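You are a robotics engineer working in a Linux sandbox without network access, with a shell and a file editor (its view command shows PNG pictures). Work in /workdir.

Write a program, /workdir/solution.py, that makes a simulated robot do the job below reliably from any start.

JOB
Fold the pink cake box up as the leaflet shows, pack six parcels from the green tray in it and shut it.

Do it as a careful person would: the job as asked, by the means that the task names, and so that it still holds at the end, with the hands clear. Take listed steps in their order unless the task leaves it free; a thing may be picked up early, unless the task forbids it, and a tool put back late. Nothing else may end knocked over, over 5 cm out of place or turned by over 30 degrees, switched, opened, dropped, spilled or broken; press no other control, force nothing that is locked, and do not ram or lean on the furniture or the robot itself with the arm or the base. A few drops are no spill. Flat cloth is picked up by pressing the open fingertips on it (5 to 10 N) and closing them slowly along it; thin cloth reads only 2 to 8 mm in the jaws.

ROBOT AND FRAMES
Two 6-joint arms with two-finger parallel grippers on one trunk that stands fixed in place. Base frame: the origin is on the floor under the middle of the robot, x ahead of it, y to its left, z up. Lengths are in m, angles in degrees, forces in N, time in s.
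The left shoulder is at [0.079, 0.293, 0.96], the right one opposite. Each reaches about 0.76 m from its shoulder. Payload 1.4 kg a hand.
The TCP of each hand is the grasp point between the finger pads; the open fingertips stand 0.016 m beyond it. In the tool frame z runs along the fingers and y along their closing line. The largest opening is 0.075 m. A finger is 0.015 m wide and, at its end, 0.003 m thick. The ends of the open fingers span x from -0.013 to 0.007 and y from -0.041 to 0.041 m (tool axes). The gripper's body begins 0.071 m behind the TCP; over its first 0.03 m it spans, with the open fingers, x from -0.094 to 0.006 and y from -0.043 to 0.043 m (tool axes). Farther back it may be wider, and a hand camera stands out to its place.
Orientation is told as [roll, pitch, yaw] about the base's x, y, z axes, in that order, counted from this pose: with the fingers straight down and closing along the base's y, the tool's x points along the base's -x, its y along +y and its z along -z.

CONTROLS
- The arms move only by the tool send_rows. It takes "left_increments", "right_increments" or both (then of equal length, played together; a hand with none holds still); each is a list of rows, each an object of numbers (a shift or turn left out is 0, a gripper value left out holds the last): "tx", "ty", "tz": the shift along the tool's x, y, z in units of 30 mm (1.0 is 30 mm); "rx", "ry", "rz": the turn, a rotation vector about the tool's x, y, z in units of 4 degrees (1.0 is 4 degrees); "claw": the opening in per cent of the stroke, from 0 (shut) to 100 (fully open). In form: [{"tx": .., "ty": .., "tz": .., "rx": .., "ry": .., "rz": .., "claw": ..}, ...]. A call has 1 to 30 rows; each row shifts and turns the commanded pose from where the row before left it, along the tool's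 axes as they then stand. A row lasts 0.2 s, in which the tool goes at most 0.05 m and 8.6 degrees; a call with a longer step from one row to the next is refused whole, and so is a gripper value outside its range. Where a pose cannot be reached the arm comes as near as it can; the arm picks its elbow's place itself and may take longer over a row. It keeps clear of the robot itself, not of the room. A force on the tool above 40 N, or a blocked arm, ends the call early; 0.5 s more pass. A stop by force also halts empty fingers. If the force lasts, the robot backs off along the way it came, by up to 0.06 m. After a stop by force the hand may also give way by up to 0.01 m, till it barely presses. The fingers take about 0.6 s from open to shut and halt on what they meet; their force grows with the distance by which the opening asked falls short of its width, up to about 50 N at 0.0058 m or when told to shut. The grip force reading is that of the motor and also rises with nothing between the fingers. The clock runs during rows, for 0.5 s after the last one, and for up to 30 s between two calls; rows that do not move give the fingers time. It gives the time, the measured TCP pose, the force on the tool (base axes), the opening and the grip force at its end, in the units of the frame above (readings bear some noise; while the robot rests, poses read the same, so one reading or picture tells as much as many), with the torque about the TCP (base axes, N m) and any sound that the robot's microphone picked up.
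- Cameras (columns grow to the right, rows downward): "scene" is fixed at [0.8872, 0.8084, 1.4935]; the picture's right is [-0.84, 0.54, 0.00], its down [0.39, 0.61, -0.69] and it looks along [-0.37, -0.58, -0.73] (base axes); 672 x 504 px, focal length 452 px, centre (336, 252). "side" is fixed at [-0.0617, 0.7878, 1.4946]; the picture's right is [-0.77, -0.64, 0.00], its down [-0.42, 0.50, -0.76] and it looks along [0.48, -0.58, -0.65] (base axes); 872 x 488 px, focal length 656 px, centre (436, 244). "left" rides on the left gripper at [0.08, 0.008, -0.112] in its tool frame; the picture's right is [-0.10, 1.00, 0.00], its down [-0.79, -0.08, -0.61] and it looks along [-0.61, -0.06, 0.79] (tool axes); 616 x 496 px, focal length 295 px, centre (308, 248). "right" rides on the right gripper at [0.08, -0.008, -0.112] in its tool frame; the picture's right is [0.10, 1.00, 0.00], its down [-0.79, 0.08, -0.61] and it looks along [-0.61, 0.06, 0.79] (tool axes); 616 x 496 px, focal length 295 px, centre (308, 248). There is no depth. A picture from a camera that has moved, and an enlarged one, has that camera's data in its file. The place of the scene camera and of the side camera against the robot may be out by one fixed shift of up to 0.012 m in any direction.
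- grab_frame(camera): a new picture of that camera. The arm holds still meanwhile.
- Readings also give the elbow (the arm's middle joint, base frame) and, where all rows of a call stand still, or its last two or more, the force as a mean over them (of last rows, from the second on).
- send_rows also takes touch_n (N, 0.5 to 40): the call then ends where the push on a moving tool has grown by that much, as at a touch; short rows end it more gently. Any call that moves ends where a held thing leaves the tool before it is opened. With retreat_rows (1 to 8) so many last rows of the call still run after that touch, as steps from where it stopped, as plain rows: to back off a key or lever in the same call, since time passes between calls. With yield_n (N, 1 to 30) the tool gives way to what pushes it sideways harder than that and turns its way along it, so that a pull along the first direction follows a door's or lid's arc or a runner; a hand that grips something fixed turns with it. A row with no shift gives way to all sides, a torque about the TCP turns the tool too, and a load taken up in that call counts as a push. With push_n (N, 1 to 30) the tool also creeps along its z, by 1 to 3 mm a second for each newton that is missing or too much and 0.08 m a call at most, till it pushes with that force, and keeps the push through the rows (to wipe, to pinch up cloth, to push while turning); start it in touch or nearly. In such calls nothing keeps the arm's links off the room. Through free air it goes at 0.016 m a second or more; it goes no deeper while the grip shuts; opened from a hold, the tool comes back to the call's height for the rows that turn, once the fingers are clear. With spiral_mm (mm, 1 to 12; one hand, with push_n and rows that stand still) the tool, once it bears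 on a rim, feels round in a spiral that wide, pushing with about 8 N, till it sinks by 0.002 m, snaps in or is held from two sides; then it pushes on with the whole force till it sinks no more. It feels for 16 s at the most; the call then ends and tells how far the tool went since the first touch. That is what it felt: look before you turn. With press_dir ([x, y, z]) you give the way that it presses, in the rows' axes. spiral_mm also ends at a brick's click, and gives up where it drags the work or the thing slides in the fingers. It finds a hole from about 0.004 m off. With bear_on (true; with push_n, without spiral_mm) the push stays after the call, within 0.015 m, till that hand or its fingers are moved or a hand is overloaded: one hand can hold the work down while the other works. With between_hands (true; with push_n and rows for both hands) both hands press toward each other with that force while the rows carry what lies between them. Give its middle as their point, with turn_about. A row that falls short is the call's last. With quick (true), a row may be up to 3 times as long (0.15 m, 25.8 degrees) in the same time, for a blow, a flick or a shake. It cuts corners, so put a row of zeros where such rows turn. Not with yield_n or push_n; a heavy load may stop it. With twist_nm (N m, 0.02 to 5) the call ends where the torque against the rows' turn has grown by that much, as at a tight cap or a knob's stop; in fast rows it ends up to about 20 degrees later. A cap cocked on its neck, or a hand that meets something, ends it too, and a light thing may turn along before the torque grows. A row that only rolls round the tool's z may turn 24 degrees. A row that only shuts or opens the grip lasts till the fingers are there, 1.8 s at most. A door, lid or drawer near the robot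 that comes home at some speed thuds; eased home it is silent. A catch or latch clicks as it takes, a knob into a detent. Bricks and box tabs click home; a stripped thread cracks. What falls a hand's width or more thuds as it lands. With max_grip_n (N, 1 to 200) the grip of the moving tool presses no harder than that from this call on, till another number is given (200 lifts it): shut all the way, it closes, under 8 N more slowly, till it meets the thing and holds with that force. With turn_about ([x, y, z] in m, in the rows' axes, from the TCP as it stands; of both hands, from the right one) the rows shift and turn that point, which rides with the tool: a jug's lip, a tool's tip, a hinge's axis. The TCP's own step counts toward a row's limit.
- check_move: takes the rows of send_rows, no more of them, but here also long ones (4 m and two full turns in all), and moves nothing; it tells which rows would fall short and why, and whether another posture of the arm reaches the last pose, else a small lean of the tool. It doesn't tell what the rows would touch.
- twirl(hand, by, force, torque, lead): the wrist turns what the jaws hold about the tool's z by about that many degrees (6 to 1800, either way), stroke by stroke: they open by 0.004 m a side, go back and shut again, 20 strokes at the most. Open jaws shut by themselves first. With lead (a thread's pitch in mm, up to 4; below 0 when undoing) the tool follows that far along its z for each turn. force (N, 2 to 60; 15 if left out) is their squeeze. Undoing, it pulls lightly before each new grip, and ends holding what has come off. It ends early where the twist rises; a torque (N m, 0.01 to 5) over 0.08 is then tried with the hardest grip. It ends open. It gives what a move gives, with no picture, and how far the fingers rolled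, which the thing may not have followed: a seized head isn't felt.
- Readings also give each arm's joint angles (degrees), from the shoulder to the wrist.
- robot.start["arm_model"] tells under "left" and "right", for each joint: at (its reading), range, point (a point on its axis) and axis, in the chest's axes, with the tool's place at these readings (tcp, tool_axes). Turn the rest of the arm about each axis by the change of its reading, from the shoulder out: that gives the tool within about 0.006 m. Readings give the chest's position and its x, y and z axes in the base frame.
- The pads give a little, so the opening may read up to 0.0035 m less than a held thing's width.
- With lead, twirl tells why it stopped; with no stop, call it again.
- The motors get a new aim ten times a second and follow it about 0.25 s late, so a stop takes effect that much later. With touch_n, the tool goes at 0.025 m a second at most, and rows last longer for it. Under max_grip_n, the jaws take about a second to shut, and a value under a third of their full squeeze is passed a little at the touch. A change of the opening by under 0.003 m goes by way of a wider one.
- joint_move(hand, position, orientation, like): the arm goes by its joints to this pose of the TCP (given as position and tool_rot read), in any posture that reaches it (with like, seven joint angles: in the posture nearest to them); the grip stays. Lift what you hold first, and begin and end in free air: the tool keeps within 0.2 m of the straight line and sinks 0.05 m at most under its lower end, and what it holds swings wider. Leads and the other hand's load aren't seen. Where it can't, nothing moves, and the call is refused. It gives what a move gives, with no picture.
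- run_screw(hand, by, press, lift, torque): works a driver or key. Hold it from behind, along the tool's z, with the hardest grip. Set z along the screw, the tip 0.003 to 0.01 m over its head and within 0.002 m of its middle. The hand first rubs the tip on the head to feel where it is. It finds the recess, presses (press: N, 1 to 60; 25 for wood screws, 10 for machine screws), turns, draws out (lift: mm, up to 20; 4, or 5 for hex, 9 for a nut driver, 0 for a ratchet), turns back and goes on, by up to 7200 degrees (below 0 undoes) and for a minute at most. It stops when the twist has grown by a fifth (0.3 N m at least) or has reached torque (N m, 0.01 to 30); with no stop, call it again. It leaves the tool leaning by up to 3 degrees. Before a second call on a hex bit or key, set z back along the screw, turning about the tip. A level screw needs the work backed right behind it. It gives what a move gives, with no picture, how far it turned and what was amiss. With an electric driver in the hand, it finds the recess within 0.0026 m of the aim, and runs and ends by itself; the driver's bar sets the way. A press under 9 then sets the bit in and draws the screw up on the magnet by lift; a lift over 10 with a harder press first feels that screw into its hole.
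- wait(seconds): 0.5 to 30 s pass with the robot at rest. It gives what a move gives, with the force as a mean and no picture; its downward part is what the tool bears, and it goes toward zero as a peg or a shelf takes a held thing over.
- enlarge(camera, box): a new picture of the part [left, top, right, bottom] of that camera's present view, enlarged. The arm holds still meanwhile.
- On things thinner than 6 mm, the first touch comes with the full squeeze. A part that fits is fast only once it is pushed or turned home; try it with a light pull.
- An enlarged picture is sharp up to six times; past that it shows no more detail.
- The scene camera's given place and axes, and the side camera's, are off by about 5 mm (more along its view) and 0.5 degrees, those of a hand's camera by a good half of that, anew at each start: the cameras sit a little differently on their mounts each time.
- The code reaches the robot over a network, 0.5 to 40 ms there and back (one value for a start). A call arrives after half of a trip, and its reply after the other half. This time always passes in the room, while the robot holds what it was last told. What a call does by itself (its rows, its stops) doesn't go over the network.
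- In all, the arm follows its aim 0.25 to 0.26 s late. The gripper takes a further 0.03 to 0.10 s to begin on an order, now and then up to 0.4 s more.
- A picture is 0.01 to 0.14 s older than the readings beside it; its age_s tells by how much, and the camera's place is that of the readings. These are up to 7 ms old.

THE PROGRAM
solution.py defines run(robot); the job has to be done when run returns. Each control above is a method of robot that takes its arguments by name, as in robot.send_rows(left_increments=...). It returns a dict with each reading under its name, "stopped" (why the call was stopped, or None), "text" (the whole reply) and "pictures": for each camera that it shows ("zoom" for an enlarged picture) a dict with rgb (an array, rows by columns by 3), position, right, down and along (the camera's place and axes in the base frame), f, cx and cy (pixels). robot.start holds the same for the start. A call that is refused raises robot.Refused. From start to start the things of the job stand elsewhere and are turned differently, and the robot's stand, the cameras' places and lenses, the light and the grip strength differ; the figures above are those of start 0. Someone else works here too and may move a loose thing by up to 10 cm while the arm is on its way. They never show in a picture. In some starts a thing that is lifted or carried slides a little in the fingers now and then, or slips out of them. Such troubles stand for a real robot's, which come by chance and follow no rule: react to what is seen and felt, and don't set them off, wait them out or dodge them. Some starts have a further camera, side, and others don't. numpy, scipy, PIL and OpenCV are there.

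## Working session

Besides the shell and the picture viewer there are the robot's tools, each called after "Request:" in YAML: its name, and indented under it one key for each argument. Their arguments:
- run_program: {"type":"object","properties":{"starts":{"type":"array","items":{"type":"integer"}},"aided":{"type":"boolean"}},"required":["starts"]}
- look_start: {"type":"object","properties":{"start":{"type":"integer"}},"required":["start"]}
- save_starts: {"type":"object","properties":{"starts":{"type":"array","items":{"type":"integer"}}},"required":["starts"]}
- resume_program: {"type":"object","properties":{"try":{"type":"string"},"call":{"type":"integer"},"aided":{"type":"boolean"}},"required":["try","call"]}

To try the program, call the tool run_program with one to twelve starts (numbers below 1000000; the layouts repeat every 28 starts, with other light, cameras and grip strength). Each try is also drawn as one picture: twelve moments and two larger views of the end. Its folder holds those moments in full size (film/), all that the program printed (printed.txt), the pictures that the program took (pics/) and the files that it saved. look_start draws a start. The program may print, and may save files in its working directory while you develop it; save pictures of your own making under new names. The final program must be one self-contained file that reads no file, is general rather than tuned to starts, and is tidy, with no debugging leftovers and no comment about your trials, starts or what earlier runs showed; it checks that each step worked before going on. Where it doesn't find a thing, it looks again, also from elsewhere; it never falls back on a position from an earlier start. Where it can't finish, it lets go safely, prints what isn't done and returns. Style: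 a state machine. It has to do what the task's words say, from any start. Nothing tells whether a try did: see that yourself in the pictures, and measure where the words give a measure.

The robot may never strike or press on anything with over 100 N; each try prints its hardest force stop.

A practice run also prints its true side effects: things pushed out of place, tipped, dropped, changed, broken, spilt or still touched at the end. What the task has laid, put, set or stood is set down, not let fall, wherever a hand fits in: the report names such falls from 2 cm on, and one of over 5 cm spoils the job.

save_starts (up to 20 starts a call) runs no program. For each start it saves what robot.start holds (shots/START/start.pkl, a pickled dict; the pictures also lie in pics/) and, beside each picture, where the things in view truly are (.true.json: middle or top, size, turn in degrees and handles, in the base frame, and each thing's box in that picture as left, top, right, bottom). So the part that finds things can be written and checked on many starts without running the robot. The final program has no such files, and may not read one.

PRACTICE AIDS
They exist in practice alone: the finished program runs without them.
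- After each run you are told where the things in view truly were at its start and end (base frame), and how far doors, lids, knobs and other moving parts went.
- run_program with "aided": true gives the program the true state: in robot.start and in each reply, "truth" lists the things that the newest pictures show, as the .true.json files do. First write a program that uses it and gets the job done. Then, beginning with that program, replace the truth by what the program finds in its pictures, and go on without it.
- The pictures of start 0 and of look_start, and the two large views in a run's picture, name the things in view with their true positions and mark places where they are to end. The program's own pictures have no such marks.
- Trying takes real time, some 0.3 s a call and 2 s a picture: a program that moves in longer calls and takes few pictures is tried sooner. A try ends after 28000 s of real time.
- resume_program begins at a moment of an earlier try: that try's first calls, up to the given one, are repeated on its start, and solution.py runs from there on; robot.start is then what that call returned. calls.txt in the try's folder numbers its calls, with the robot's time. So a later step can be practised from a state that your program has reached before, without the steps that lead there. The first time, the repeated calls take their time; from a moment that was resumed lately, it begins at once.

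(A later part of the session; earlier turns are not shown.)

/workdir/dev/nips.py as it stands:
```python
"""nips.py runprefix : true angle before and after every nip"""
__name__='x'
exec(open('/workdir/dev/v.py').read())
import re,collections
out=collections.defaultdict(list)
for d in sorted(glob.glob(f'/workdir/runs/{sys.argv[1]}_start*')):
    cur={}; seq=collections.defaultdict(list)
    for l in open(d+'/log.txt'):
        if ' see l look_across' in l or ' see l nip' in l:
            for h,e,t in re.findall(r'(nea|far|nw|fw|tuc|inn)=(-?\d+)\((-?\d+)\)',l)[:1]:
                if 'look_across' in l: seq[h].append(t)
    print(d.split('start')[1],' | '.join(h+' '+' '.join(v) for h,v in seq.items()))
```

```bash
cd /workdir; wc -l src/*
```

```text
    68 src/1_basics.py
    92 src/2_box.py
   213 src/3_arm.py
   475 src/4_sight.py
   109 src/5_finding.py
   328 src/6_motion.py
   589 src/7_folds.py
   222 src/8_lid.py
    96 src/9_parcels.py
   356 src/9z_job.py
  2548 total
## Context 9 (06:55)
Design: canonical fold pose; LEFT arm always places parcels, right only relays to table in front of the box; hover look before every op; summed angle profiles (hand + scene zoom).
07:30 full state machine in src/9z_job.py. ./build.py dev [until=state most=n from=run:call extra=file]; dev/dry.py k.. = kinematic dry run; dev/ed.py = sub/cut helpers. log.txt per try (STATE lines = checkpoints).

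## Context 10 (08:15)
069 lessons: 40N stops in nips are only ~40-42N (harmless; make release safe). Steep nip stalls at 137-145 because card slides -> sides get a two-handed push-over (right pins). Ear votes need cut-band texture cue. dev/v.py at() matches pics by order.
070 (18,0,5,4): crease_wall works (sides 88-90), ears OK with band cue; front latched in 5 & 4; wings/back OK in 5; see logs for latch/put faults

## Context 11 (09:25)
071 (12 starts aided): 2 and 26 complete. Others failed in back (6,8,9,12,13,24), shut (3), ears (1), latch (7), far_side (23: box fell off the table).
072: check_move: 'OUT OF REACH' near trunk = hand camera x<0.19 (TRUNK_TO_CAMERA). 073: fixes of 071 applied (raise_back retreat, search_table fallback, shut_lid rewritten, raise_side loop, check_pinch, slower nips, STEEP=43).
```

```bash
cd /workdir; cat src/7_folds*
```

```text
# ---------------------------------------------------------------- folding a flap with one hand
WIDE = 0.074
PIN = 23
STEEP = 43
# For each flap that lies flat at first: its length, and the stretch of its hinge that has a straight edge.
FLAPS = {'near': (0.04905, -0.068, 0.068), 'far': (0.04905, -0.068, 0.068),
         'near wing': (0.041, 0.199, 0.263), 'far wing': (0.041, -0.263, -0.199),
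         'tuck': (0.04, -0.06, 0.06), 'inner': (0.0457, -0.024, 0.024)}


def fold_for(rest):
    """How far a crease must be folded, and held, to spring back to this angle."""
    return (rest + 6.2) / 0.648


class Section:
    """The plane across a crease, in which a hand with its jaws across that crease works.

    Points are (outward, up) from the hinge; with a tilt above 0 the fingers point outward. The hand may also be
    pitched along the hinge, and flipped. Its inner finger is the one on the parent panel's side.
    """

    def __init__(self, world, hinge, hand, offset, pitch, flip):
        self.world, self.hinge, self.hand, self.offset, self.pitch, self.flip = world, hinge, hand, offset, pitch, flip
        self.locate()

    def locate(self):
        parent, point, out, _ = PANELS[self.hinge]
        fold, shift = self.world.frames()[parent]
        self.out = unit((fold @ out) * [1, 1, 0])
        self.along = cross(self.out, UP)
        self.origin = fold @ point + shift + self.offset * self.along
        self.origin[2] = TABLE + CARD / 2
        self.upright = about(self.out, self.pitch) @ np.column_stack([-self.flip * self.along, self.flip * self.out, -UP])
        self.corner = 0. if self.pitch == 0 else 0.005 if self.upright[2, 0] < 0 else -0.006

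    def inner_tip(self, opening):
        return np.array([self.corner, -self.flip * opening / 2, FINGERTIP])

    def pose(self, point, tilt, opening):
        """The pose that puts the inner fingertip at this point."""
        tool = about(self.along, tilt) @ self.upright
        return self.origin + point[0] * self.out + point[1] * UP - tool @ self.inner_tip(opening), tool

    def press(self, force, opening, outer_share=0., inward=0.1):
        return -force * (UP + inward * self.out), self.inner_tip((opening + CARD) * (1 - 2 * outer_share))


def foothold(inset, tilt):
    """Where the inner fingertip stands on the parent panel."""
    return np.array([-inset, CARD / 2 + 0.003 * max(0, ray(tilt)[1])])


def nip_span(length, angle, tilt, inset):
    """The opening at which the outer finger bears on the flap, and how far up that finger the flap's edge lies."""
    foot, outside = foothold(inset, tilt), ray(angle - 90)
    edge = length * ray(angle) + CARD / 2 * outside - foot
    opening = edge @ ray(tilt) if angle < 90 + tilt else (CARD / 2 - foot @ outside) / (ray(tilt) @ outside)
    return opening, edge @ ray(tilt + 90)


def plan_nip(world, hinge, inset, wanted):
    """The handiest section across the crease, and how far the hand can tilt in it."""
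    _, first, last = FLAPS[hinge]
    tilts, options = np.r_[-4, np.linspace(1, wanted, 11)], []
    for offset, pitch, flip in product(np.linspace(first, last, 5), (0, 12, -12, 24, -24), (1, -1)):
        section = Section(world, hinge, 'left', offset, pitch, flip)
        tcps, tools = map(np.array, zip(*(section.pose(foothold(inset, t), t, 0.065) for t in tilts)))
        joints, slack = world.arms['left'].reach(tcps, tools)
        free = (slack > np.interp(tilts, [20, 36], [5, 9])) & (np.abs(joints - joints[0]).max(1) < 2.5)
        if free[tilts < 25].all():
            free[1:] &= world.room_for('left', tcps[1:], tools[1:], 0.065, carried_by([hinge])) > 0
            count = int(np.cumprod(free).sum())
            if count and tilts[count - 1] > 22:
                worth = (tilts[count - 1] - 0.3 * abs(pitch) + 0.4 * min(slack[:count].min(), 20)
                         - 80 * abs(offset - (first + last) / 2))
                options.append((worth, section, tilts[count - 1]))
    if not options:
        raise Trouble(f'the {hinge} flap is out of reach')
    return max(options, key=lambda option: option[0])[1:]


def nip(mover, hinge, goal):
    """Pin the parent panel with one fingertip, and fold the flap farther with the other.

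    The edge of a low flap cannot slide on the finger, so the hand tilts about the pinning fingertip and carries it
    up; a steep flap is folded on by the jaws. From flat, it takes three nips or so.
    """
    world = mover.world
    length, start = FLAPS[hinge][0], max(world.angles[hinge], 0)
    flat, steep = start < 8, start > STEEP
    inset = min(0.9 * length, WIDE - (0.008 if steep else 0.005) - length * ray(start)[0])
    section, most = plan_nip(world, hinge, inset, 36 if flat else 40 if steep else min(52, goal - 82))
    hand, arm = section.hand, mover.arms[section.hand]
    span, depth = nip_span(length, start, 0, inset)
    lean, share = (-2.8, 0.2) if flat else (0., 0.)

    def carried(tilt):
        """The opening with the edge still as far up the finger as at first."""
        return inset * ray(tilt)[0] + np.sqrt(max(length ** 2 - (max(depth, 0) + inset * ray(tilt)[1]) ** 2, 0))

    def over(height, opening=WIDE):
        return section.pose(foothold(inset, 0) + [0, height], lean, opening)

    def follow(*rows, **options):
        mover.follow(hand, *rows, insist=True, **options)

    edge = length * ray(start)[1]
    mover.travel(hand, over(edge + 0.012), WIDE)
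    mover.confirm(hand)
    if abs(max(world.angles[hinge], 0) - start) > 6:
        return
    section.locate()
    world.loosen(hinge, 0, 36 if flat else 110)
    mover.settle(hand, over(edge + 0.008), 0.0012, 2)
    descent = [over(height) for height in np.linspace(edge + 0.008, 0.003, int(edge / 0.012) + 2)[1:]]
    follow(descent + [over(0)] * 3, None, [section.press(force, WIDE, share, 0) for force in [0] * (len(descent) + 1) + [5, 10]])
    if steep:
        tilts = np.linspace(0, most, int(most / 4.5) + 2)
        upright = nip_span(length, min(goal, 90), 0, inset)[0] - 0.001
        openings = np.linspace(WIDE, upright, 7)[1:]
        follow([over(0, held(openings, k)) for k in range(7)], openings, [section.press(16, opening) for opening in openings])
        angles = np.r_[np.linspace(90, 100, len(tilts)), np.linspace(100, goal, max(int((goal - 100) / 4), 0) + 2)[1:]]
        tilts = np.r_[tilts, [most] * (len(angles) - len(tilts))]
        spans = np.array([nip_span(length, min(angle, goal), tilt, inset)[0] for angle, tilt in zip(angles, tilts)])
        for part in np.array_split(np.arange(len(tilts)), 3):
            follow([section.pose(foothold(inset, tilts[k]), tilts[k], spans[k]) for k in part], spans[part] - 0.0015,
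                   [section.press(PIN, spans[k]) for k in part])
    else:
        follow([over(0, span - 0.001)] * 5, [span - 0.016],
               [section.press(force, span, share) for force in (13, 13, 13, 16, 19)], max_grip_n=9)
        tilts = np.r_[np.linspace(lean, 2, 8 if flat else 3), np.linspace(2, most, int(most / (2.6 if start < 20 else 4)) + 1)[1:]]
        spans = np.array([carried(tilt) for tilt in tilts]) + arm.opening - span
        squeezes = [13] if flat else [11 if start < 20 else 7, 7]
        for part, squeeze in zip(np.array_split(np.arange(len(tilts)), len(squeezes)), squeezes):
            follow([section.pose(foothold(inset, tilts[k]), tilts[k], spans[k]) for k in part], [spans[part[-1]] - 0.007],
                   [section.press(PIN, spans[k]) for k in part], max_grip_n=squeeze)
    if not flat:
        mover.rest(6 if goal > 130 and steep else 3)
    openings = np.r_[arm.opening, np.linspace(arm.opening, WIDE, int((WIDE - arm.opening) / 0.011) + 2)]
    tilts = np.linspace(most, 10, int(most / 8) + 2)[1:]
    follow([section.pose(foothold(inset, most), most, opening) for opening in openings]
           + [section.pose(foothold(inset, t) + [0, 0.003 * k], t, WIDE) for k, t in enumerate(tilts)]
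           + [section.pose([-inset, height], 10, WIDE) for height in (0.035, 0.065)],
           openings, [section.press(force, opening, 0, 0) for force, opening in
                      [*zip(np.linspace(12, 7, len(openings)), openings), (4, WIDE), (0, WIDE)]], max_grip_n=200)
    if arm.opening < 0.06 or arm.pose[0][2] < TABLE + 0.05:
        raise Trouble(f'the hand has not come free of the {hinge} flap')
    look_across(mover, section, (-0.14, -0.12, -0.1, -0.08) if flat else (-0.07, -0.05, -0.09) if steep else (-0.01, 0.01, -0.03))


def look_across(mover, section, places):
    """Look at a flap from the first of these places across its crease that the hand reaches."""
    for outward in places:
        if mover.arms[section.hand].reach(*section.pose([outward, 0.085], 10, 0))[1] > 4:
            mover.travel(section.hand, section.pose([outward, 0.085], 10, 0), 0.)
            break
    mover.look(section.hand)


def fold_flap(mover, hinge, rest, least):
    """Nip a flap till it rests at the least angle; a stubborn one is allowed to fall short by a little."""
    world, goal, firm_nips = mover.world, fold_for(rest), 0
    for _ in range(12):
        before = world.angles[hinge]
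        if before > least - 2 * max(firm_nips - 1, 0):
            return world.expect(hinge, before, 2)
        nip(mover, hinge, goal)
        if before > STEEP and world.angles[hinge] > 72:
            goal, firm_nips = goal + 0.8 * (fold_for(rest) - fold_for(world.angles[hinge])), firm_nips + 1
    raise Trouble(f'the {hinge} flap does not stay up')


# ---------------------------------------------------------------- folding with both hands
def lowest_tip(tool):
    """The corner of the shut fingertips that comes down first."""
    return mm(*(np.clip(-tool[2, :2] * 12, -1, 1) * [5.5, 2.5]), 16)


def plan_pin(world, hand, spots, other):
    """The pose in which the shut fingers best hold the card down at one of these spots of the box."""
    away = unit(world.box_place - world.arms[hand].points[0])[:2]
    motions = []
    for spot in spots:
        point = np.r_[world.in_room(spot)[:2], TABLE + CARD]
        point[0] = max(point[0], world.table_edge + 0.025)
        motions += [(0.3 * cost, [point + 0.004 * UP - tool @ lowest_tip(tool)], [tool])
                    for cost, tool in stances(25 * away, (0, 14, 28), range(-180, 180, 20))]
    for berth in (0.03, 0.008):
        if motion := handiest(world, hand, motions, 0, 0.003, other=other, berth=berth):
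            return motion[1][0] - 0.004 * UP, motion[2][0]
    return None


def pin(mover, hand, pose, force):
    mover.travel(hand, raised(pose, 0.02), 0.)
    pose, = mover.confirm(hand, pose)
    mover.pins[hand] = pose, force
    mover.follow(hand, [raised(pose, height) for height in (0.013, 0.007, 0.002)] + [pose] * 3, None,
                 [(-part * force * UP, lowest_tip(pose[1])) for part in (0, 0, 0, 0.2, 0.6, 1)])
    return pose


def unpin(mover, hand, rise=0.04):
    pose, force = mover.pins.pop(hand)
    mover.follow(hand, [pose] * 2 + [raised(pose, height) for height in (0.005, *np.arange(0.02, rise + 0.001, 0.02))], None,
                 [(-part * force * UP, lowest_tip(pose[1])) for part in (0.5, 0)])


def check_pinch(mover, panel):
    if not 0.0008 < mover.arms['left'].opening < 0.0042:
        raise Trouble(f'the jaws have missed the {panel}')


def ear_grip(world, ear, angle, flip, pitch, lead=0):
    """The pose in which the jaws hold the upper edge of an ear of an upright wall, or stand askew by a lead."""
    wall, hinge, out, outline = PANELS[ear]
    fold, shift = world.frames({wall: 91, ear: angle})[ear]
    along = unit((world.frames({wall: 91, ear: angle + lead})[ear][0] @ out) * [1, 1, 0])
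    tool = about(cross(along, UP), pitch) @ np.column_stack([flip * along, flip * cross(along, UP), -UP])
    return fold @ (hinge + 0.045 * out + [0.127 * np.sign(outline[0, 0]), 0, 0]) + shift - tool @ TIP, tool


def ear_limit(flip, pitch):
    """The angle of an ear at which the finger that holds it meets the wall."""
    reach = 0.038 - 0.017 * np.tan(np.radians(pitch + (41 if flip > 0 else 0)))
    return 175 - np.degrees(np.arctan2(0.0075, reach))


def plan_ear(world, ear):
    """The grip that turns an ear the farthest (flip, pitch, lead), the angle that it gets to, and the other hand's pin."""
    arm, start = world.arms['left'], world.angles[ear]
    spots = [mm(x, y, 0) for x, y in ((-62, -165), (0, -165), (62, -165), (-62, -115), (62, -115))]
    for most, flip in product((157, 150, 143, 136), (-1, 1) if ear.startswith('near') else (1, -1)):
        motions = []
        for pitch, lead in product((0, 10, -10, 20, -20), (0, 12, 24)):
            end = min(most, ear_limit(flip, pitch))
            poses = [ear_grip(world, ear, angle, flip, pitch) for angle in np.linspace(start + lead, end, 7)]
            tcps, tools = map(np.array, zip(ear_grip(world, ear, start, flip, pitch, lead), *poses))
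            motions.append((0.3 * abs(pitch) + 0.5 * lead + most - end, tcps, tools, flip, pitch, lead, end))
        if motion := handiest(world, 'left', motions, 0.004, 0, ignore=[ear, PANELS[ear][0]], other=[]):
            swept = [block for joints in arm.reach(*motion[1:3])[0] for block in arm.blocks(joints, 0.03)]
            if anchor := plan_pin(world, 'right', spots, swept):
                return *motion[3:], anchor
    raise Trouble(f'the {ear} is out of reach')


def turn_ear(mover, ear):
    """Pinch an ear and turn it about its crease, past the right angle and back; the other hand holds the box."""
    world = mover.world
    flip, pitch, lead, end, anchor = plan_ear(world, ear)
    mover.travel('left', raised(ear_grip(world, ear, world.angles[ear], flip, pitch, lead), 0.04), 0.032 + lead / 2000)
    pin(mover, 'right', anchor, 14)
    world.loosen(ear, *((-32, 20) if world.angles[ear] < 10 else world.angles[ear] + np.array([-16, 16])))
    mover.confirm('left')
    start, rest = world.angles[ear], min(89, 0.565 * (end - 13.5) + 10)
    first = ear_grip(world, ear, start, flip, pitch, lead)
    out, back = ([ear_grip(world, ear, angle, flip, pitch) for angle in np.linspace(a, b, int(abs(b - a) / 8) + 2)]
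                 for a, b in ((start + lead, end), (end, rest)))
    world.loosen(ear, -30, 130)
    mover.settle('left', raised(first, 0.035), 0.002, 2)
    mover.follow('left', [raised(first, height) for height in (0.022, 0.01, 0, 0)])
    mover.follow('left', [between(first, out[0], share) for share in (0.3, 0.6, 1, 1, 1, 1)], 0.)
    check_pinch(mover, ear)
    mover.follow('left', out + out[-1:] * 18 + back + back[-1:])
    mover.follow('left', back[-1:] * 3 + [raised(back[-1], height) for height in (0.01, 0.03, 0.05)], 0.024)
    unpin(mover, 'right')
    mover.park('right')
    if not mover.glance('left'):
        raise Trouble('the box is not where it was')
    world.expect(ear, world.angles[ear], 4)


# ---------------------------------------------------------------- the front wall
LATCHED = 90, 84, 96
# The angles of the front wall, its rim and the inner wall: as lifted, half rolled, rolled but loose, and fast.
< truncated lines 279-307 >
...adius) * ray(angle) + 0.0045 * ray(angle - 90), tilt, 0., 2.5 * ray(angle + 90), 0.))
    for angle in np.r_[90:187:8, 186, 186]:
        tip = top + radius * ray(angle) + np.interp(angle, [90, 180], [0.0045, CARD / 2]) * ray(angle - 90)
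        backing = np.interp(angle, [90, 114, 162, 186], [0.006, 0.02, 0.02, 0.008])
        force = np.array([np.interp(angle, [130, 186], [-4, -2]), 7 * ray(angle)[0]])
        steps.append((tip, tilt, (backing - tip[0]) / ray(tilt)[0], force, 0.))
    return steps


def propping_steps(tilt):
    """A front that has been rolled before needs only to be pushed upright."""
    steps = [(mm(75, up), tilt, 0., np.zeros(2), 0.) for up in (85, 50, 24)]
    return steps + [(0.04 * ray(angle) + 0.003 * ray(angle - 90), tilt, 0., 2 * ray(angle + 90), 0.) for angle in range(20, 91, 7)]


def combing_steps(tilt):
    """Astride the front wall, the inner finger takes the inner wall down and the jaws shut it against the wall."""
    steps = [(mm(-35, up), tilt, 0.056, np.array([-press / 4, -press]), 0.) for up, press in ((85, 0), (62, 0), (48, 0), (40, 2), (35, 4), (35, 4))]
    steps += [(mm(-37, 34), part * tilt, 0.062, np.array([0., -4]), 0.) for part in (0.73, 0.46, 0.23, 0)]
    return steps + [(mm(out, up), 0, (backing - out) / 1000, np.array([0., -press]), 0.) for out, up, backing, press in (
        (-35, 31, 20, 4), (-35, 29, 10, 4), (-34, 26, 3, 4), (-32, 22, 2, 3), (-27, 18, 2, 2), (-22, 16, 2, 0),
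        (-17, 16, 1.5, 0), (-12, 16.5, 0.5, 0), (-8, 17, -1, 0), (-8, 17, -3.5, 0), (-8, 17, -3.5, 0))]


def pressing_steps(tilt):
    """The shut fingers press the rim down, so that the tabs sink into their slots."""
    return [(mm(-10, up), tilt, 0., np.array([0., -press]), 0.)
            for up, press in ((75, 0), (66, 0), (60, 0), (56, 0), (53, 5), (53, 10), (52, 15), (52, 20), (52, 25))]


class Stroke:
    """A hand's steps in a section across a wall, and how well they suit the arm."""

    def __init__(self, world, wall, hand, steps, offset, pitch, flip):
        self.world, self.hand, self.steps = world, hand, steps
        self.section = Section(world, wall, hand, offset, pitch, flip)
        self.openings = [step[2] for step in steps]
        self.locate()
        self.tcps, self.tools = map(np.array, zip(*self.poses))
        self.joints, slack = world.arms[hand].reach(self.tcps, self.tools)
        self.slack = slack.min() if np.ptp(self.joints, axis=0).max() < 2.5 else -1
        self.worth = min(self.slack, 20) - 0.3 * abs(pitch)

    def locate(self):
        section = self.section
        section.locate()
        self.poses = [section.pose(tip, tilt, opening) for tip, tilt, opening, _, _ in self.steps]
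        self.pushes = [(force[0] * section.out + force[1] * UP, section.inner_tip(opening * (1 - 2 * share)))
                       for _, _, opening, force, share in self.steps]

    def room(self, part=slice(None), other=()):
        ignore = carried_by([self.section.hinge]) | {'near front ear', 'far front ear'}
        return self.world.room_for(self.hand, self.tcps[part] + 0.004 * UP, self.tools[part], self.openings[part][-1],
                                   ignore, other=other).min()

    def swept(self, part=slice(None, None, 3)):
        arm = self.world.arms[self.hand]
        return [block for joints, opening in zip(self.joints[part], self.openings[part]) for block in arm.blocks(joints, opening)]

    def begin(self, mover, look):
        """Go to the first step, and suit the steps to what a look from there shows."""
        mover.travel(self.hand, self.poses[0], self.openings[0])
        if look:
            look(self.hand)
        self.locate()
        mover.settle(self.hand, self.poses[0], 0.0012, 2)

    def run(self, mover, *marks):
        """Go through the steps from the first mark to the last, with a pause at each."""
        for part in map(slice, marks, marks[1:]):
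            mover.follow(self.hand, self.poses[part], self.openings[part], self.pushes[part])


def strokes(world, hand, ways, offsets, pitches, wall='front'):
    """The strokes that a hand can make, the handiest first."""
    found = [Stroke(world, wall, hand, *choice) for choice in product(ways, offsets, pitches, (-1, 1))]
    return sorted((stroke for stroke in found if stroke.slack > 4 and stroke.room() > 0), key=lambda stroke: -stroke.worth)


def creasing_steps(start, tilt, press):
    """The shut fingers take a side wall over from outside, press it down firmly and let it come back."""
    def step(angle, force):
        lean = max(angle, 90 + tilt)
        tip = FLAPS['near'][0] * ray(angle) - 0.012 * ray(lean) + CARD / 2 * ray(lean - 90) + 0.003 * ray(tilt)
        return tip, tilt, 0., force * ray(angle + np.interp(angle, [90, 140], [90, 100])), 0.

    first = step(start, 0)[0] + 0.014 * ray(tilt)
    steps = [(first + up * ray(90 + min(tilt, 0)), tilt, 0., np.zeros(2), 0.) for up in (0.035, 0.018, 0)]
    steps += [step(angle, 4.5) for angle in np.linspace(start, 125, int((125 - start) / 7) + 2)]
    steps += [step(angle, np.interp(angle, [125, 146], [4.5, press])) for angle in (130, 134, 138, 142, 146)]
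    steps += [step(angle, force) for angle, force in ((143, press / 2), (136, 3), (126, 2), (116, 1), (106, 0), (96, 0), (86, 0))]
    return steps + [(mm(*tip), tilt, 0., np.zeros(2), 0.) for tip in ((20, 45), (20, 65), (15, 85))]


def plan_crease(world, wall, press):
    ways = [creasing_steps(min(world.angles[wall], 80), tilt, press) for tilt in (-12, 0, 12, 24)]
    for stroke in strokes(world, 'left', ways, (0,), (0, 12, -12, 24, -24), wall)[:4]:
        spots = [mm(x, y, 0) for x, y in ((0, -112), (-40, -112), (40, -112))]
        if anchor := plan_pin(world, 'right', spots, stroke.swept()):
            return stroke, anchor
    raise Trouble(f'the {wall} wall is out of reach')


def crease_wall(mover, wall, press):
    """Fold a side wall well past upright, so that it stays upright; the other hand holds the box."""
    world = mover.world
    start, (stroke, anchor) = world.angles[wall], plan_crease(world, wall, press)
    mover.travel('left', stroke.poses[0], 0.)
    pin(mover, 'right', anchor, 20)
    stroke.begin(mover, mover.confirm)
    if world.angles[wall] < start - 8:
        raise Trouble(f'the {wall} wall is lower than it seemed')
    world.loosen(wall, 20, 110)
    stroke.run(mover, 1, 3, -15, -10)
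    mover.rest(6)
    stroke.run(mover, -10, None)
    unpin(mover, 'right')
    mover.park('right')
    for ear in carried_by([wall]) - {wall}:
        world.expect(ear, -14, 6)
    look_across(mover, stroke.section, (-0.07, -0.05, -0.09))


def floor_pin(world, stroke):
    return plan_pin(world, 'left', [mm(x, 30, 0) for x in (0, -30, 30)], stroke.swept() + stroke.swept(slice(-1, None)))


def plan_lift(world):
    for lift in strokes(world, 'right', [lifting_steps()], (0, -0.02, 0.02), range(-40, 41, 8))[:4]:
        if anchor := floor_pin(world, lift):
            return lift, anchor
    raise Trouble('the front cannot be lifted where the box lies')


def plan_roll(world, steps):
    """How the right hand rolls the front over, how the left one takes over from it, and where it first pins the floor."""
    rolls = strokes(world, 'right', [steps(tilt) for tilt in (-32, -42)], (0.068, -0.068), range(-24, 37, 12))
    combs = strokes(world, 'left', [combing_steps(tilt) for tilt in (14, 26)], (-0.06, -0.04, 0.04, 0.06), range(-24, 37, 12))
    pairs = [(roll.worth + comb.worth - 1000 * max(0.02 - room, 0), roll, comb)
             for roll in rolls for holding in [roll.swept(slice(-1, None))] for comb in combs
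             if roll.section.offset * comb.section.offset < 0 and (room := comb.room(slice(0, 6, 2), holding)) > 0]
    for _, roll, comb in sorted(pairs, key=lambda pair: -pair[0])[:4]:
        if anchor := floor_pin(world, roll):
            return roll, comb, anchor
    raise Trouble('the front cannot be rolled where the box lies')


def lift_front(mover):
    world = mover.world
    lift, anchor = plan_lift(world)
    pin(mover, 'left', anchor, 20)
    lift.begin(mover, mover.confirm)
    world.loosen('front', 0, 80)
    world.expect('rim', world.angles['rim'] + 3, 5)
    world.expect('inner', world.angles['inner'], 5)
    lift.run(mover, 0, 5, 9, 14, 20, 34, None)
    unpin(mover, 'left')
    mover.look('right')


def roll_front(mover, steps):
    """Bring the front up and its inner wall over. Returns the left hand's stroke, which ends holding the two together."""
    world = mover.world
    roll, comb, anchor = plan_roll(world, steps)
    pin(mover, 'left', anchor, 22)
    roll.begin(mover, mover.confirm)
    roll.run(mover, 1, -10, -6, -3, None)
    for hinge, angle in (('front', 90), ('rim', 58), ('inner', 20)):
        world.expect(hinge, angle, 6)
    unpin(mover, 'left', 0.08)
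    comb.begin(mover, mover.confirm)
    comb.run(mover, 1, 6)
    tip, tilt, opening = roll.steps[-1][:3]
    mover.follow('right', [roll.section.pose(tip + mm(*shift), tilt, opening) for shift in ((2, 8), (10, 25), (30, 45), (60, 65), (95, 80))])
    comb.run(mover, 6, 10, 13, 16, 18, None)
    mover.follow('left', comb.poses[-1:] * 3, 0.0087)
    section, (tcp, tool) = comb.section, mover.arms['left'].pose
    world.move_box(section.origin, ((tcp + tool @ mm(0, 0, 6) - section.origin) @ section.out + 0.0033) * section.out,
                   np.degrees(angle_about(UP, section.out, section.flip * tool[:, 1])))
    for hinge, angle in zip(('front', 'rim', 'inner'), LATCHED):
        world.expect(hinge, angle, 3)
    return comb


def press_rim(mover, comb):
    """Press on the rim, and work the jaws that hold the walls together, till the tabs are home."""
    world = mover.world
    offsets = -np.sign(comb.section.offset) * np.array([0.068, 0.05])
    presses = strokes(world, 'right', [pressing_steps(tilt) for tilt in (-45, -55)], offsets, range(-24, 37, 12))
    if mover.clicks >= 2 or not presses:
        return
    press = max(presses, key=lambda stroke: 1000 * min(stroke.room(other=world.arms['left'].blocks()), 0.015) + stroke.worth)
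    press.begin(mover, None)
    press.run(mover, 1, 4, 5, 6, 7)
    for step, opening in ((7, 0.0087), (7, 0.0035), (7, 0.0092), (8, 0.005), (8, 0.0097), (5, 0.0035), (7, 0.0105)):
        if mover.clicks < 2:
            press.run(mover, step, step + 1)
            mover.follow('left', comb.poses[-1:] * 5, opening)
    mover.follow('right', press.poses[3::-1])


def release_front(mover, section):
    """Open wide before rising, so that a wall that is not fast cannot lift the box."""
    steps = ((-14, 20, 34), (-22, 22, 50), (-30, 24, 66), (-34, 26, 74), (-34, 26, 74), (-34, 45, 74), (-34, 65, 74), (-34, 90, 74))
    mover.follow('left', [section.pose(mm(out, up), 0, opening / 1000) for out, up, opening in steps],
                 [step[2] / 1000 for step in steps], max_grip_n=200)


# ---------------------------------------------------------------- shifting the box on the table
def tray_gap(world, lie):
    """How far the box would be from the tray if it lay so."""
    place, axes, half = world.blocks['tray']
    corners = world.outline()
    points = np.vstack([corners + share * (np.roll(corners, 1, 0) - corners) for share in (0, 0.25, 0.5, 0.75)])
    points = (points - world.box_place) @ about(UP, lie[2] - world.box_lie[2]).T + np.r_[lie[:2], 0]
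    return gap_to_block(((points - place) @ axes)[:, :2], -half[:2], half[:2]).min()


def clear_of_tray(world, lie, gap):
    """This lie of the box, or one so far to the left of it as leaves this gap to the tray."""
    lies = [lie + [0, shift, 0] for shift in np.arange(0, 0.2, 0.005)]
    return next((lie for lie in lies if tray_gap(world, lie) > gap), lies[-1])


def route(world, goal):
    """The lies through which the box goes to a goal without touching the tray."""
    start = world.box_lie
    least = min(tray_gap(world, start) - 0.003, 0.02)
    for detour in (0, 0.03, 0.06, 0.1):
        marks, lies = [start, start + [0, detour, 0], goal + [0, detour, 0], goal], [start]
        for a, b in zip(marks, marks[1:]):
            count = int(np.ceil(max(np.linalg.norm((b - a)[:2]) / 0.008, abs(b - a)[2] / 2)))
            lies += list(np.linspace(a, b, count + 1)[1:])
        if all(tray_gap(world, lie) > least for lie in lies[::2]):
            break
    return lies


def drag_blank(mover, goal):
    """Press on the flat blank and draw it along; it lags behind the fingertips, and cannot be turned so."""
    world, arm = mover.world, mover.arms['left']
    shifts = np.array([1.2 * (lie - world.box_lie) * [1, 1, 0] for lie in route(world, goal)])
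    point = np.r_[world.in_room(mm(0, 20, 0))[:2], TABLE + CARD]
    motions = [(0.5 * cost, point + 0.004 * UP + shifts[[0, len(shifts) // 2, -1]] - tool @ lowest_tip(tool), [tool] * 3)
               for cost, tool in stances()]
    motion = handiest(world, 'left', motions, 0, 0)
    if motion is None:
        raise Trouble('the blank is out of reach')
    tcp, tool = pin(mover, 'left', (motion[1][0] - 0.004 * UP, motion[2][0]), 6)
    start = arm.pose[0]
    mover.follow('left', [(tcp + shift, tool) for shift in shifts[1:]], None,
                 [(3 * unit(step) - 6 * UP, lowest_tip(tool)) for step in np.diff(shifts, axis=0)])
    world.move_box(start, 0.85 * (arm.pose[0] - start) * [1, 1, 0], 0)
    mover.pins.clear()
    mover.follow('left', [raised(arm.pose, height) for height in (0, 0, 0.01, 0.04, 0.08, 0.11, 0.11)])
    mover.look('left', 0.05)


def slide_box(mover, goal):
    """Pinch the near wall, and take the box by it to a lie."""
    world, arm, lies = mover.world, mover.arms['left'], route(mover.world, goal)
    motions = []
    for offset, pitch, flip in product((0, 0.035, -0.035), (0, 12, -12, 24, -24), (1, -1)):
        grip = Section(world, 'near', 'left', offset, pitch, flip).pose([-CARD / 2, 0.026], 0, CARD)
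        poses = [carried_along(grip, lies[0], lies[k]) for k in (0, len(lies) // 2, -1)]
        motions.append((0.4 * abs(pitch) + 100 * abs(offset), *map(np.array, zip(*poses))))
    motion = handiest(world, 'left', motions, CARD, 0, ignore=list(PANELS))
    if motion is None:
        raise Trouble('the near wall is out of reach')
    grip = motion[1][0], motion[2][0]
    mover.travel('left', raised(grip, 0.04), 0.026)
    grip, = mover.confirm('left', grip)
    lies = route(world, goal)
    mover.settle('left', raised(grip, 0.035), 0.002, 2)
    mover.follow('left', [raised(grip, height) for height in (0.022, 0.01, 0, 0)])
    mover.grip('left', 0.)
    check_pinch(mover, 'near wall')
    start = arm.pose
    mover.follow('left', [carried_along(raised(grip, 0.002), lies[0], lie) for lie in lies + lies[-1:] * 2])
    end = arm.pose
    world.move_box(start[0], (end[0] - start[0]) * [1, 1, 0], np.degrees(angle_about(UP, start[1][:, 1], end[1][:, 1])))
    mover.follow('left', [raised(end, height) for height in (0, 0, 0, 0.01, 0.03, 0.06, 0.08)], 0.024)
    mover.look('left')
```

```bash
cd /workdir; python3 dev/nips.py 073 2>&1 | cut -c1-260 | head -90; diff <(sed -n '/^def nip(/,/^def look_across/p' bak/src_071/7_folds.py) <(sed -n '/^def nip(/,/^def look_across/p' src/7_folds.py)
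```

```text
28 nea 15 28 65 86 | far 20 35 74 89 | nw 0 0 0 0 0 0 0 0 0 0 0 0 0 0 0 0 0 0 0 0 0 0 0 0 0 0 0 0 0 0 0 0 0 0 0 0 1 0 0 0 1 0 0 0 0 0 0 0 0 0 0 0
31 nea 22 50 84 | far 19 36 82 89 | nw 24 72 92 | fw 26 82 94 | tuc 28 42 92
32 nea 9 26 35 85 | far 13 30 74 90 | nw 9 30 74 90 | fw 4 4 31 85 92 | tuc 27 53
33 nea 17 31 66 84 | far 14 34 78 89 | nw 10 27 62 88 | fw 2 30 86 92 | tuc 24 44 64
35 nea 18 39 85 | far 19 33 70 88 | nw 15 45 88 | fw 27 81 93 | tuc 25 38 86
36 nea 19 38 83 | far 19 39 77 89 | nw 0 0 0 0 0 0 -2 -2 -2 -2
38 nea 21 26 32 34 85 | far 22 50 88 | nw 16 41 83 96 | fw 21 64 93 | tuc 29 39 86
43 nea 9 28 58 86 | far 15 31 73 88 | nw 6 31 75 87 92 | fw 0 0 1 1 1 1 0 1 1 0 0 2 1 1 1 0 6 16 23 66 90 | tuc 23 36 77
46 nea 16 25 24 59 85 | far 18 43 86 | nw 1 0 0 0 0 0 0 0 0 1 0 0 1 1 5 22 46 84 90 | fw 28 88 | tuc 25 42
49 nea 19 35 85 | far 16 26 11 30 68 87 | nw 0 0 1 0 0 1 1 1 1 0 0 0 1 1 1 0 0 0 1 1 2 0 0 0 1 1 0 0 0 1 0 0 0 1 1 0 6 18 37 83 88 | fw 19 53 88 | tuc 28 51
51 nea 20 38 79 88 | far 16 28 67 87 | nw 0 0 27 58 82 94 | fw 0 12 42 92 | tuc 7 28 53
53 nea 17 33 39 84 | far 13 28 44 86 | nw 8 32 81 85 95 | fw 17 52 93 | tuc 23 32 53
5c5
<     up; a flap that stands at 40 degrees or more is folded on by the jaws. From flat, it takes three nips or so.
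---
>     up; a steep flap is folded on by the jaws. From flat, it takes three nips or so.
9,10c9,10
<     flat, steep = start < 8, start > 36
<     inset = min(0.9 * length, WIDE - 0.005 - length * ray(start)[0])
---
>     flat, steep = start < 8, start > STEEP
>     inset = min(0.9 * length, WIDE - (0.008 if steep else 0.005) - length * ray(start)[0])
32c32
<     world.loosen(hinge, max(start - 6, 0), 36 if flat else 110)
---
>     world.loosen(hinge, 0, 36 if flat else 110)
36d35
<     tilts = np.linspace(0, most, int(most / 4.5) + 2)
37a37
>         tilts = np.linspace(0, most, int(most / 4.5) + 2)
49a50
>         tilts = np.r_[np.linspace(lean, 2, 8 if flat else 3), np.linspace(2, most, int(most / (2.6 if start < 20 else 4)) + 1)[1:]]
51c52,53
<         for part in np.array_split(np.arange(len(tilts)), 1 if flat else 2):
---
>         squeezes = [13] if flat else [11 if start < 20 else 7, 7]
>         for part, squeeze in zip(np.array_split(np.arange(len(tilts)), len(squeezes)), squeezes):
53c55
<                    [section.press(PIN, spans[k]) for k in part], max_grip_n=13 if flat else 7)
---
>                    [section.press(PIN, spans[k]) for k in part], max_grip_n=squeeze)
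```

```bash
cd /workdir; cat dev/v.py; grep -n "STATE\|!!" runs/073_start28/log.txt | head -40
```

```text
"""v.py run n0 n1 [hinges,...] : per-call trace"""
import sys
exec(open('/workdir/dev/lib.py').read())
SHORT['tuck']='lid flap'
def opened(run):
    d=sorted(glob.glob(f'/workdir/runs/{run}*'))[0]; st,pics,log,L=pickle.load(open(d+'/log.pkl','rb')); st['pictures']=pics
    return d,st,log,L
def true_angles(truth): return {k:t['now'] for k,v in SHORT.items() for t in truth or [] if t['name'].endswith(v) and 'now' in t}
def true_box(truth): return next(([*t['centre'],t['yaw'],t['tilt']] for t in truth or [] if t['name']=='pink cake box'),None)
def ab(k): return ''.join(x[0] for x in k.split()) if ' ' in k else k[:3]
def at(run,n):
    """world and view as at the look of call n"""
    d,st,log,L=opened(run); l=[l for l in L if l['n']==n]; w=World(st); e=[e for e in log if e['n']==n][0]
    if l: w.state[:]=l[0]['state']; w.cover=l[0]['cover'].astype('f8'); w.loose={(h,) if isinstance(h,str) else h:(a.reshape(len(a),-1),b) for h,(a,b) in l[0]['loose'].items()}
    else: w.state[:]=e['state']
    r=[x for x in log if x['n']<=n and 'left_position' in x['reply']][-1]['reply']
    for a in w.arms.values(): a.read(r)
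    shots=[x['n'] for x in log if x['call'] in('grab_frame','enlarge')]; f=sorted(glob.glob(d+'/pics/*.png'))[-len(shots):][shots.index(n)]; p=json.load(open(f[:-4]+'.json')); p['rgb']=cv2.imread(f)[...,::-1].copy()
    for k in('position','right','down','along'): p[k]=np.array(p[k])
    return w,View(w,e['args']['camera'],p),e
if __name__=='__main__':
    d,st,log,L=opened(sys.argv[1]); w=World(st); H=sys.argv[4].split(',') if len(sys.argv)>4 else []; I=lambda v:' '.join('%.0f'%x for x in v)
    for e in log:
        if int(sys.argv[2])<=e['n']<=int(sys.argv[3]) and e['call'] in('send_rows','wait'):
            r=e['reply']; w.state[:]=e['state']; T=true_angles(r.get('truth')); B=true_box(r.get('truth'))
            fn=[x for x in e['where'] if x[0] not in('call','play','follow','run','line','rest','grip')][0]; s='%d %s'%(e['n'],fn[0][:9])
            hands=[h for h in w.arms if h+'_increments' in e['args']]
            if not hands and e['args'].get('seconds',0)<1: continue
            for h in hands or ['left']:
                a=w.arms[h]; a.read(r); p,R=a.pose
                tips=[w.in_box(p+R@[0,k*a.opening/2,.016])*1e3+[0,0,1.5] for k in((1,-1) if a.opening>.002 else (0,))]
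                s+=' %s%s [%s] F[%s] w%.1f/%.0f'%(h[0],e['args'].get(h+'_increments',''),'|'.join(map(I,tips)),I(a.force@w.box_axes),a.opening*1e3,r[h+'_finger_force'])
            if B: s+=' box[%s]'%I([*(w.in_box(B[:3])*1e3),B[3]-w.box_lie[2]])
            print(s,*['%s=%.0f'%(ab(k),v) for k,v in T.items() if ab(k) in H],(r['stopped'] or '')[11:17])
1:0 STATE survey t=0 [0 0 0] 
3:0 STATE calibrate t=0 [503 282 -14] 
12:31 STATE near_side t=58 [492 285 -14] 
29:102 STATE far_side t=182 [411 286 -18] nea=86 nfe=-10 nbe=-10
49:188 STATE ears t=319 [388 262  -9] nea=86 far=89 nfe=-10 ffe=-18 fbe=-19
61:254 !! Trying to fold the ears in: the jaws have missed the near back ear
62:254 STATE recover t=456 [392 264  -9] nea=70 ffe=89 nbe=-10
64:262 STATE ears t=471 [390 262  -9] nea=70 far=89 nfe=89 ffe=89 nbe=-10 fbe=89
68:279 STATE front t=509 [390 263  -9] nea=87 far=89 nfe=89 nbe=89 fbe=89
76:311 STATE latch t=556 [390 265  -9] nea=87 rim=7 inn=10 fro=43 nfe=89 nbe=89 fbe=89
83:350 STATE lid_flaps t=611 [396 264  -9] nea=89 far=89 rim=80 inn=99 fro=90 nfe=90 ffe=90 nbe=88
122:515 !! Trying to fold the lid's flaps: the near wing flap does not stay up
123:515 STATE recover t=853 [384 216  -4] far=89 nbe=88 fbe=88
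125:518 STATE lid_flaps t=858 [385 214  -4] nea=91 far=89 rim=81 inn=98 fro=90 nbe=88 fbe=88
162:671 !! Trying to fold the lid's flaps: the near wing flap does not stay up
163:671 STATE recover t=1089 [381 218  -1] far=89 nbe=88 fbe=88
165:674 STATE lid_flaps t=1093 [381 217   0] nea=91 far=89 rim=81 inn=98 fro=90 nbe=88 fbe=88
205:841 !! Trying to fold the lid's flaps: the near wing flap does not stay up
206:841 STATE recover t=1342 [389 234   3] far=89 nbe=88 fbe=88
208:844 STATE lid_flaps t=1346 [389 233   3] nea=91 far=89 rim=81 inn=98 nfe=90 nbe=88 fbe=88
225:911 !! Trying to fold the lid's flaps: the box has moved
226:911 STATE recover t=1447 [408 248 -10] nea=92 nbe=88 fbe=88
228:916 STATE lid_flaps t=1454 [389 236 -10] nea=92 far=89 rim=81 inn=98 fro=90 nbe=88 fbe=88
268:1080 !! Trying to fold the lid's flaps: the near wing flap does not stay up
```

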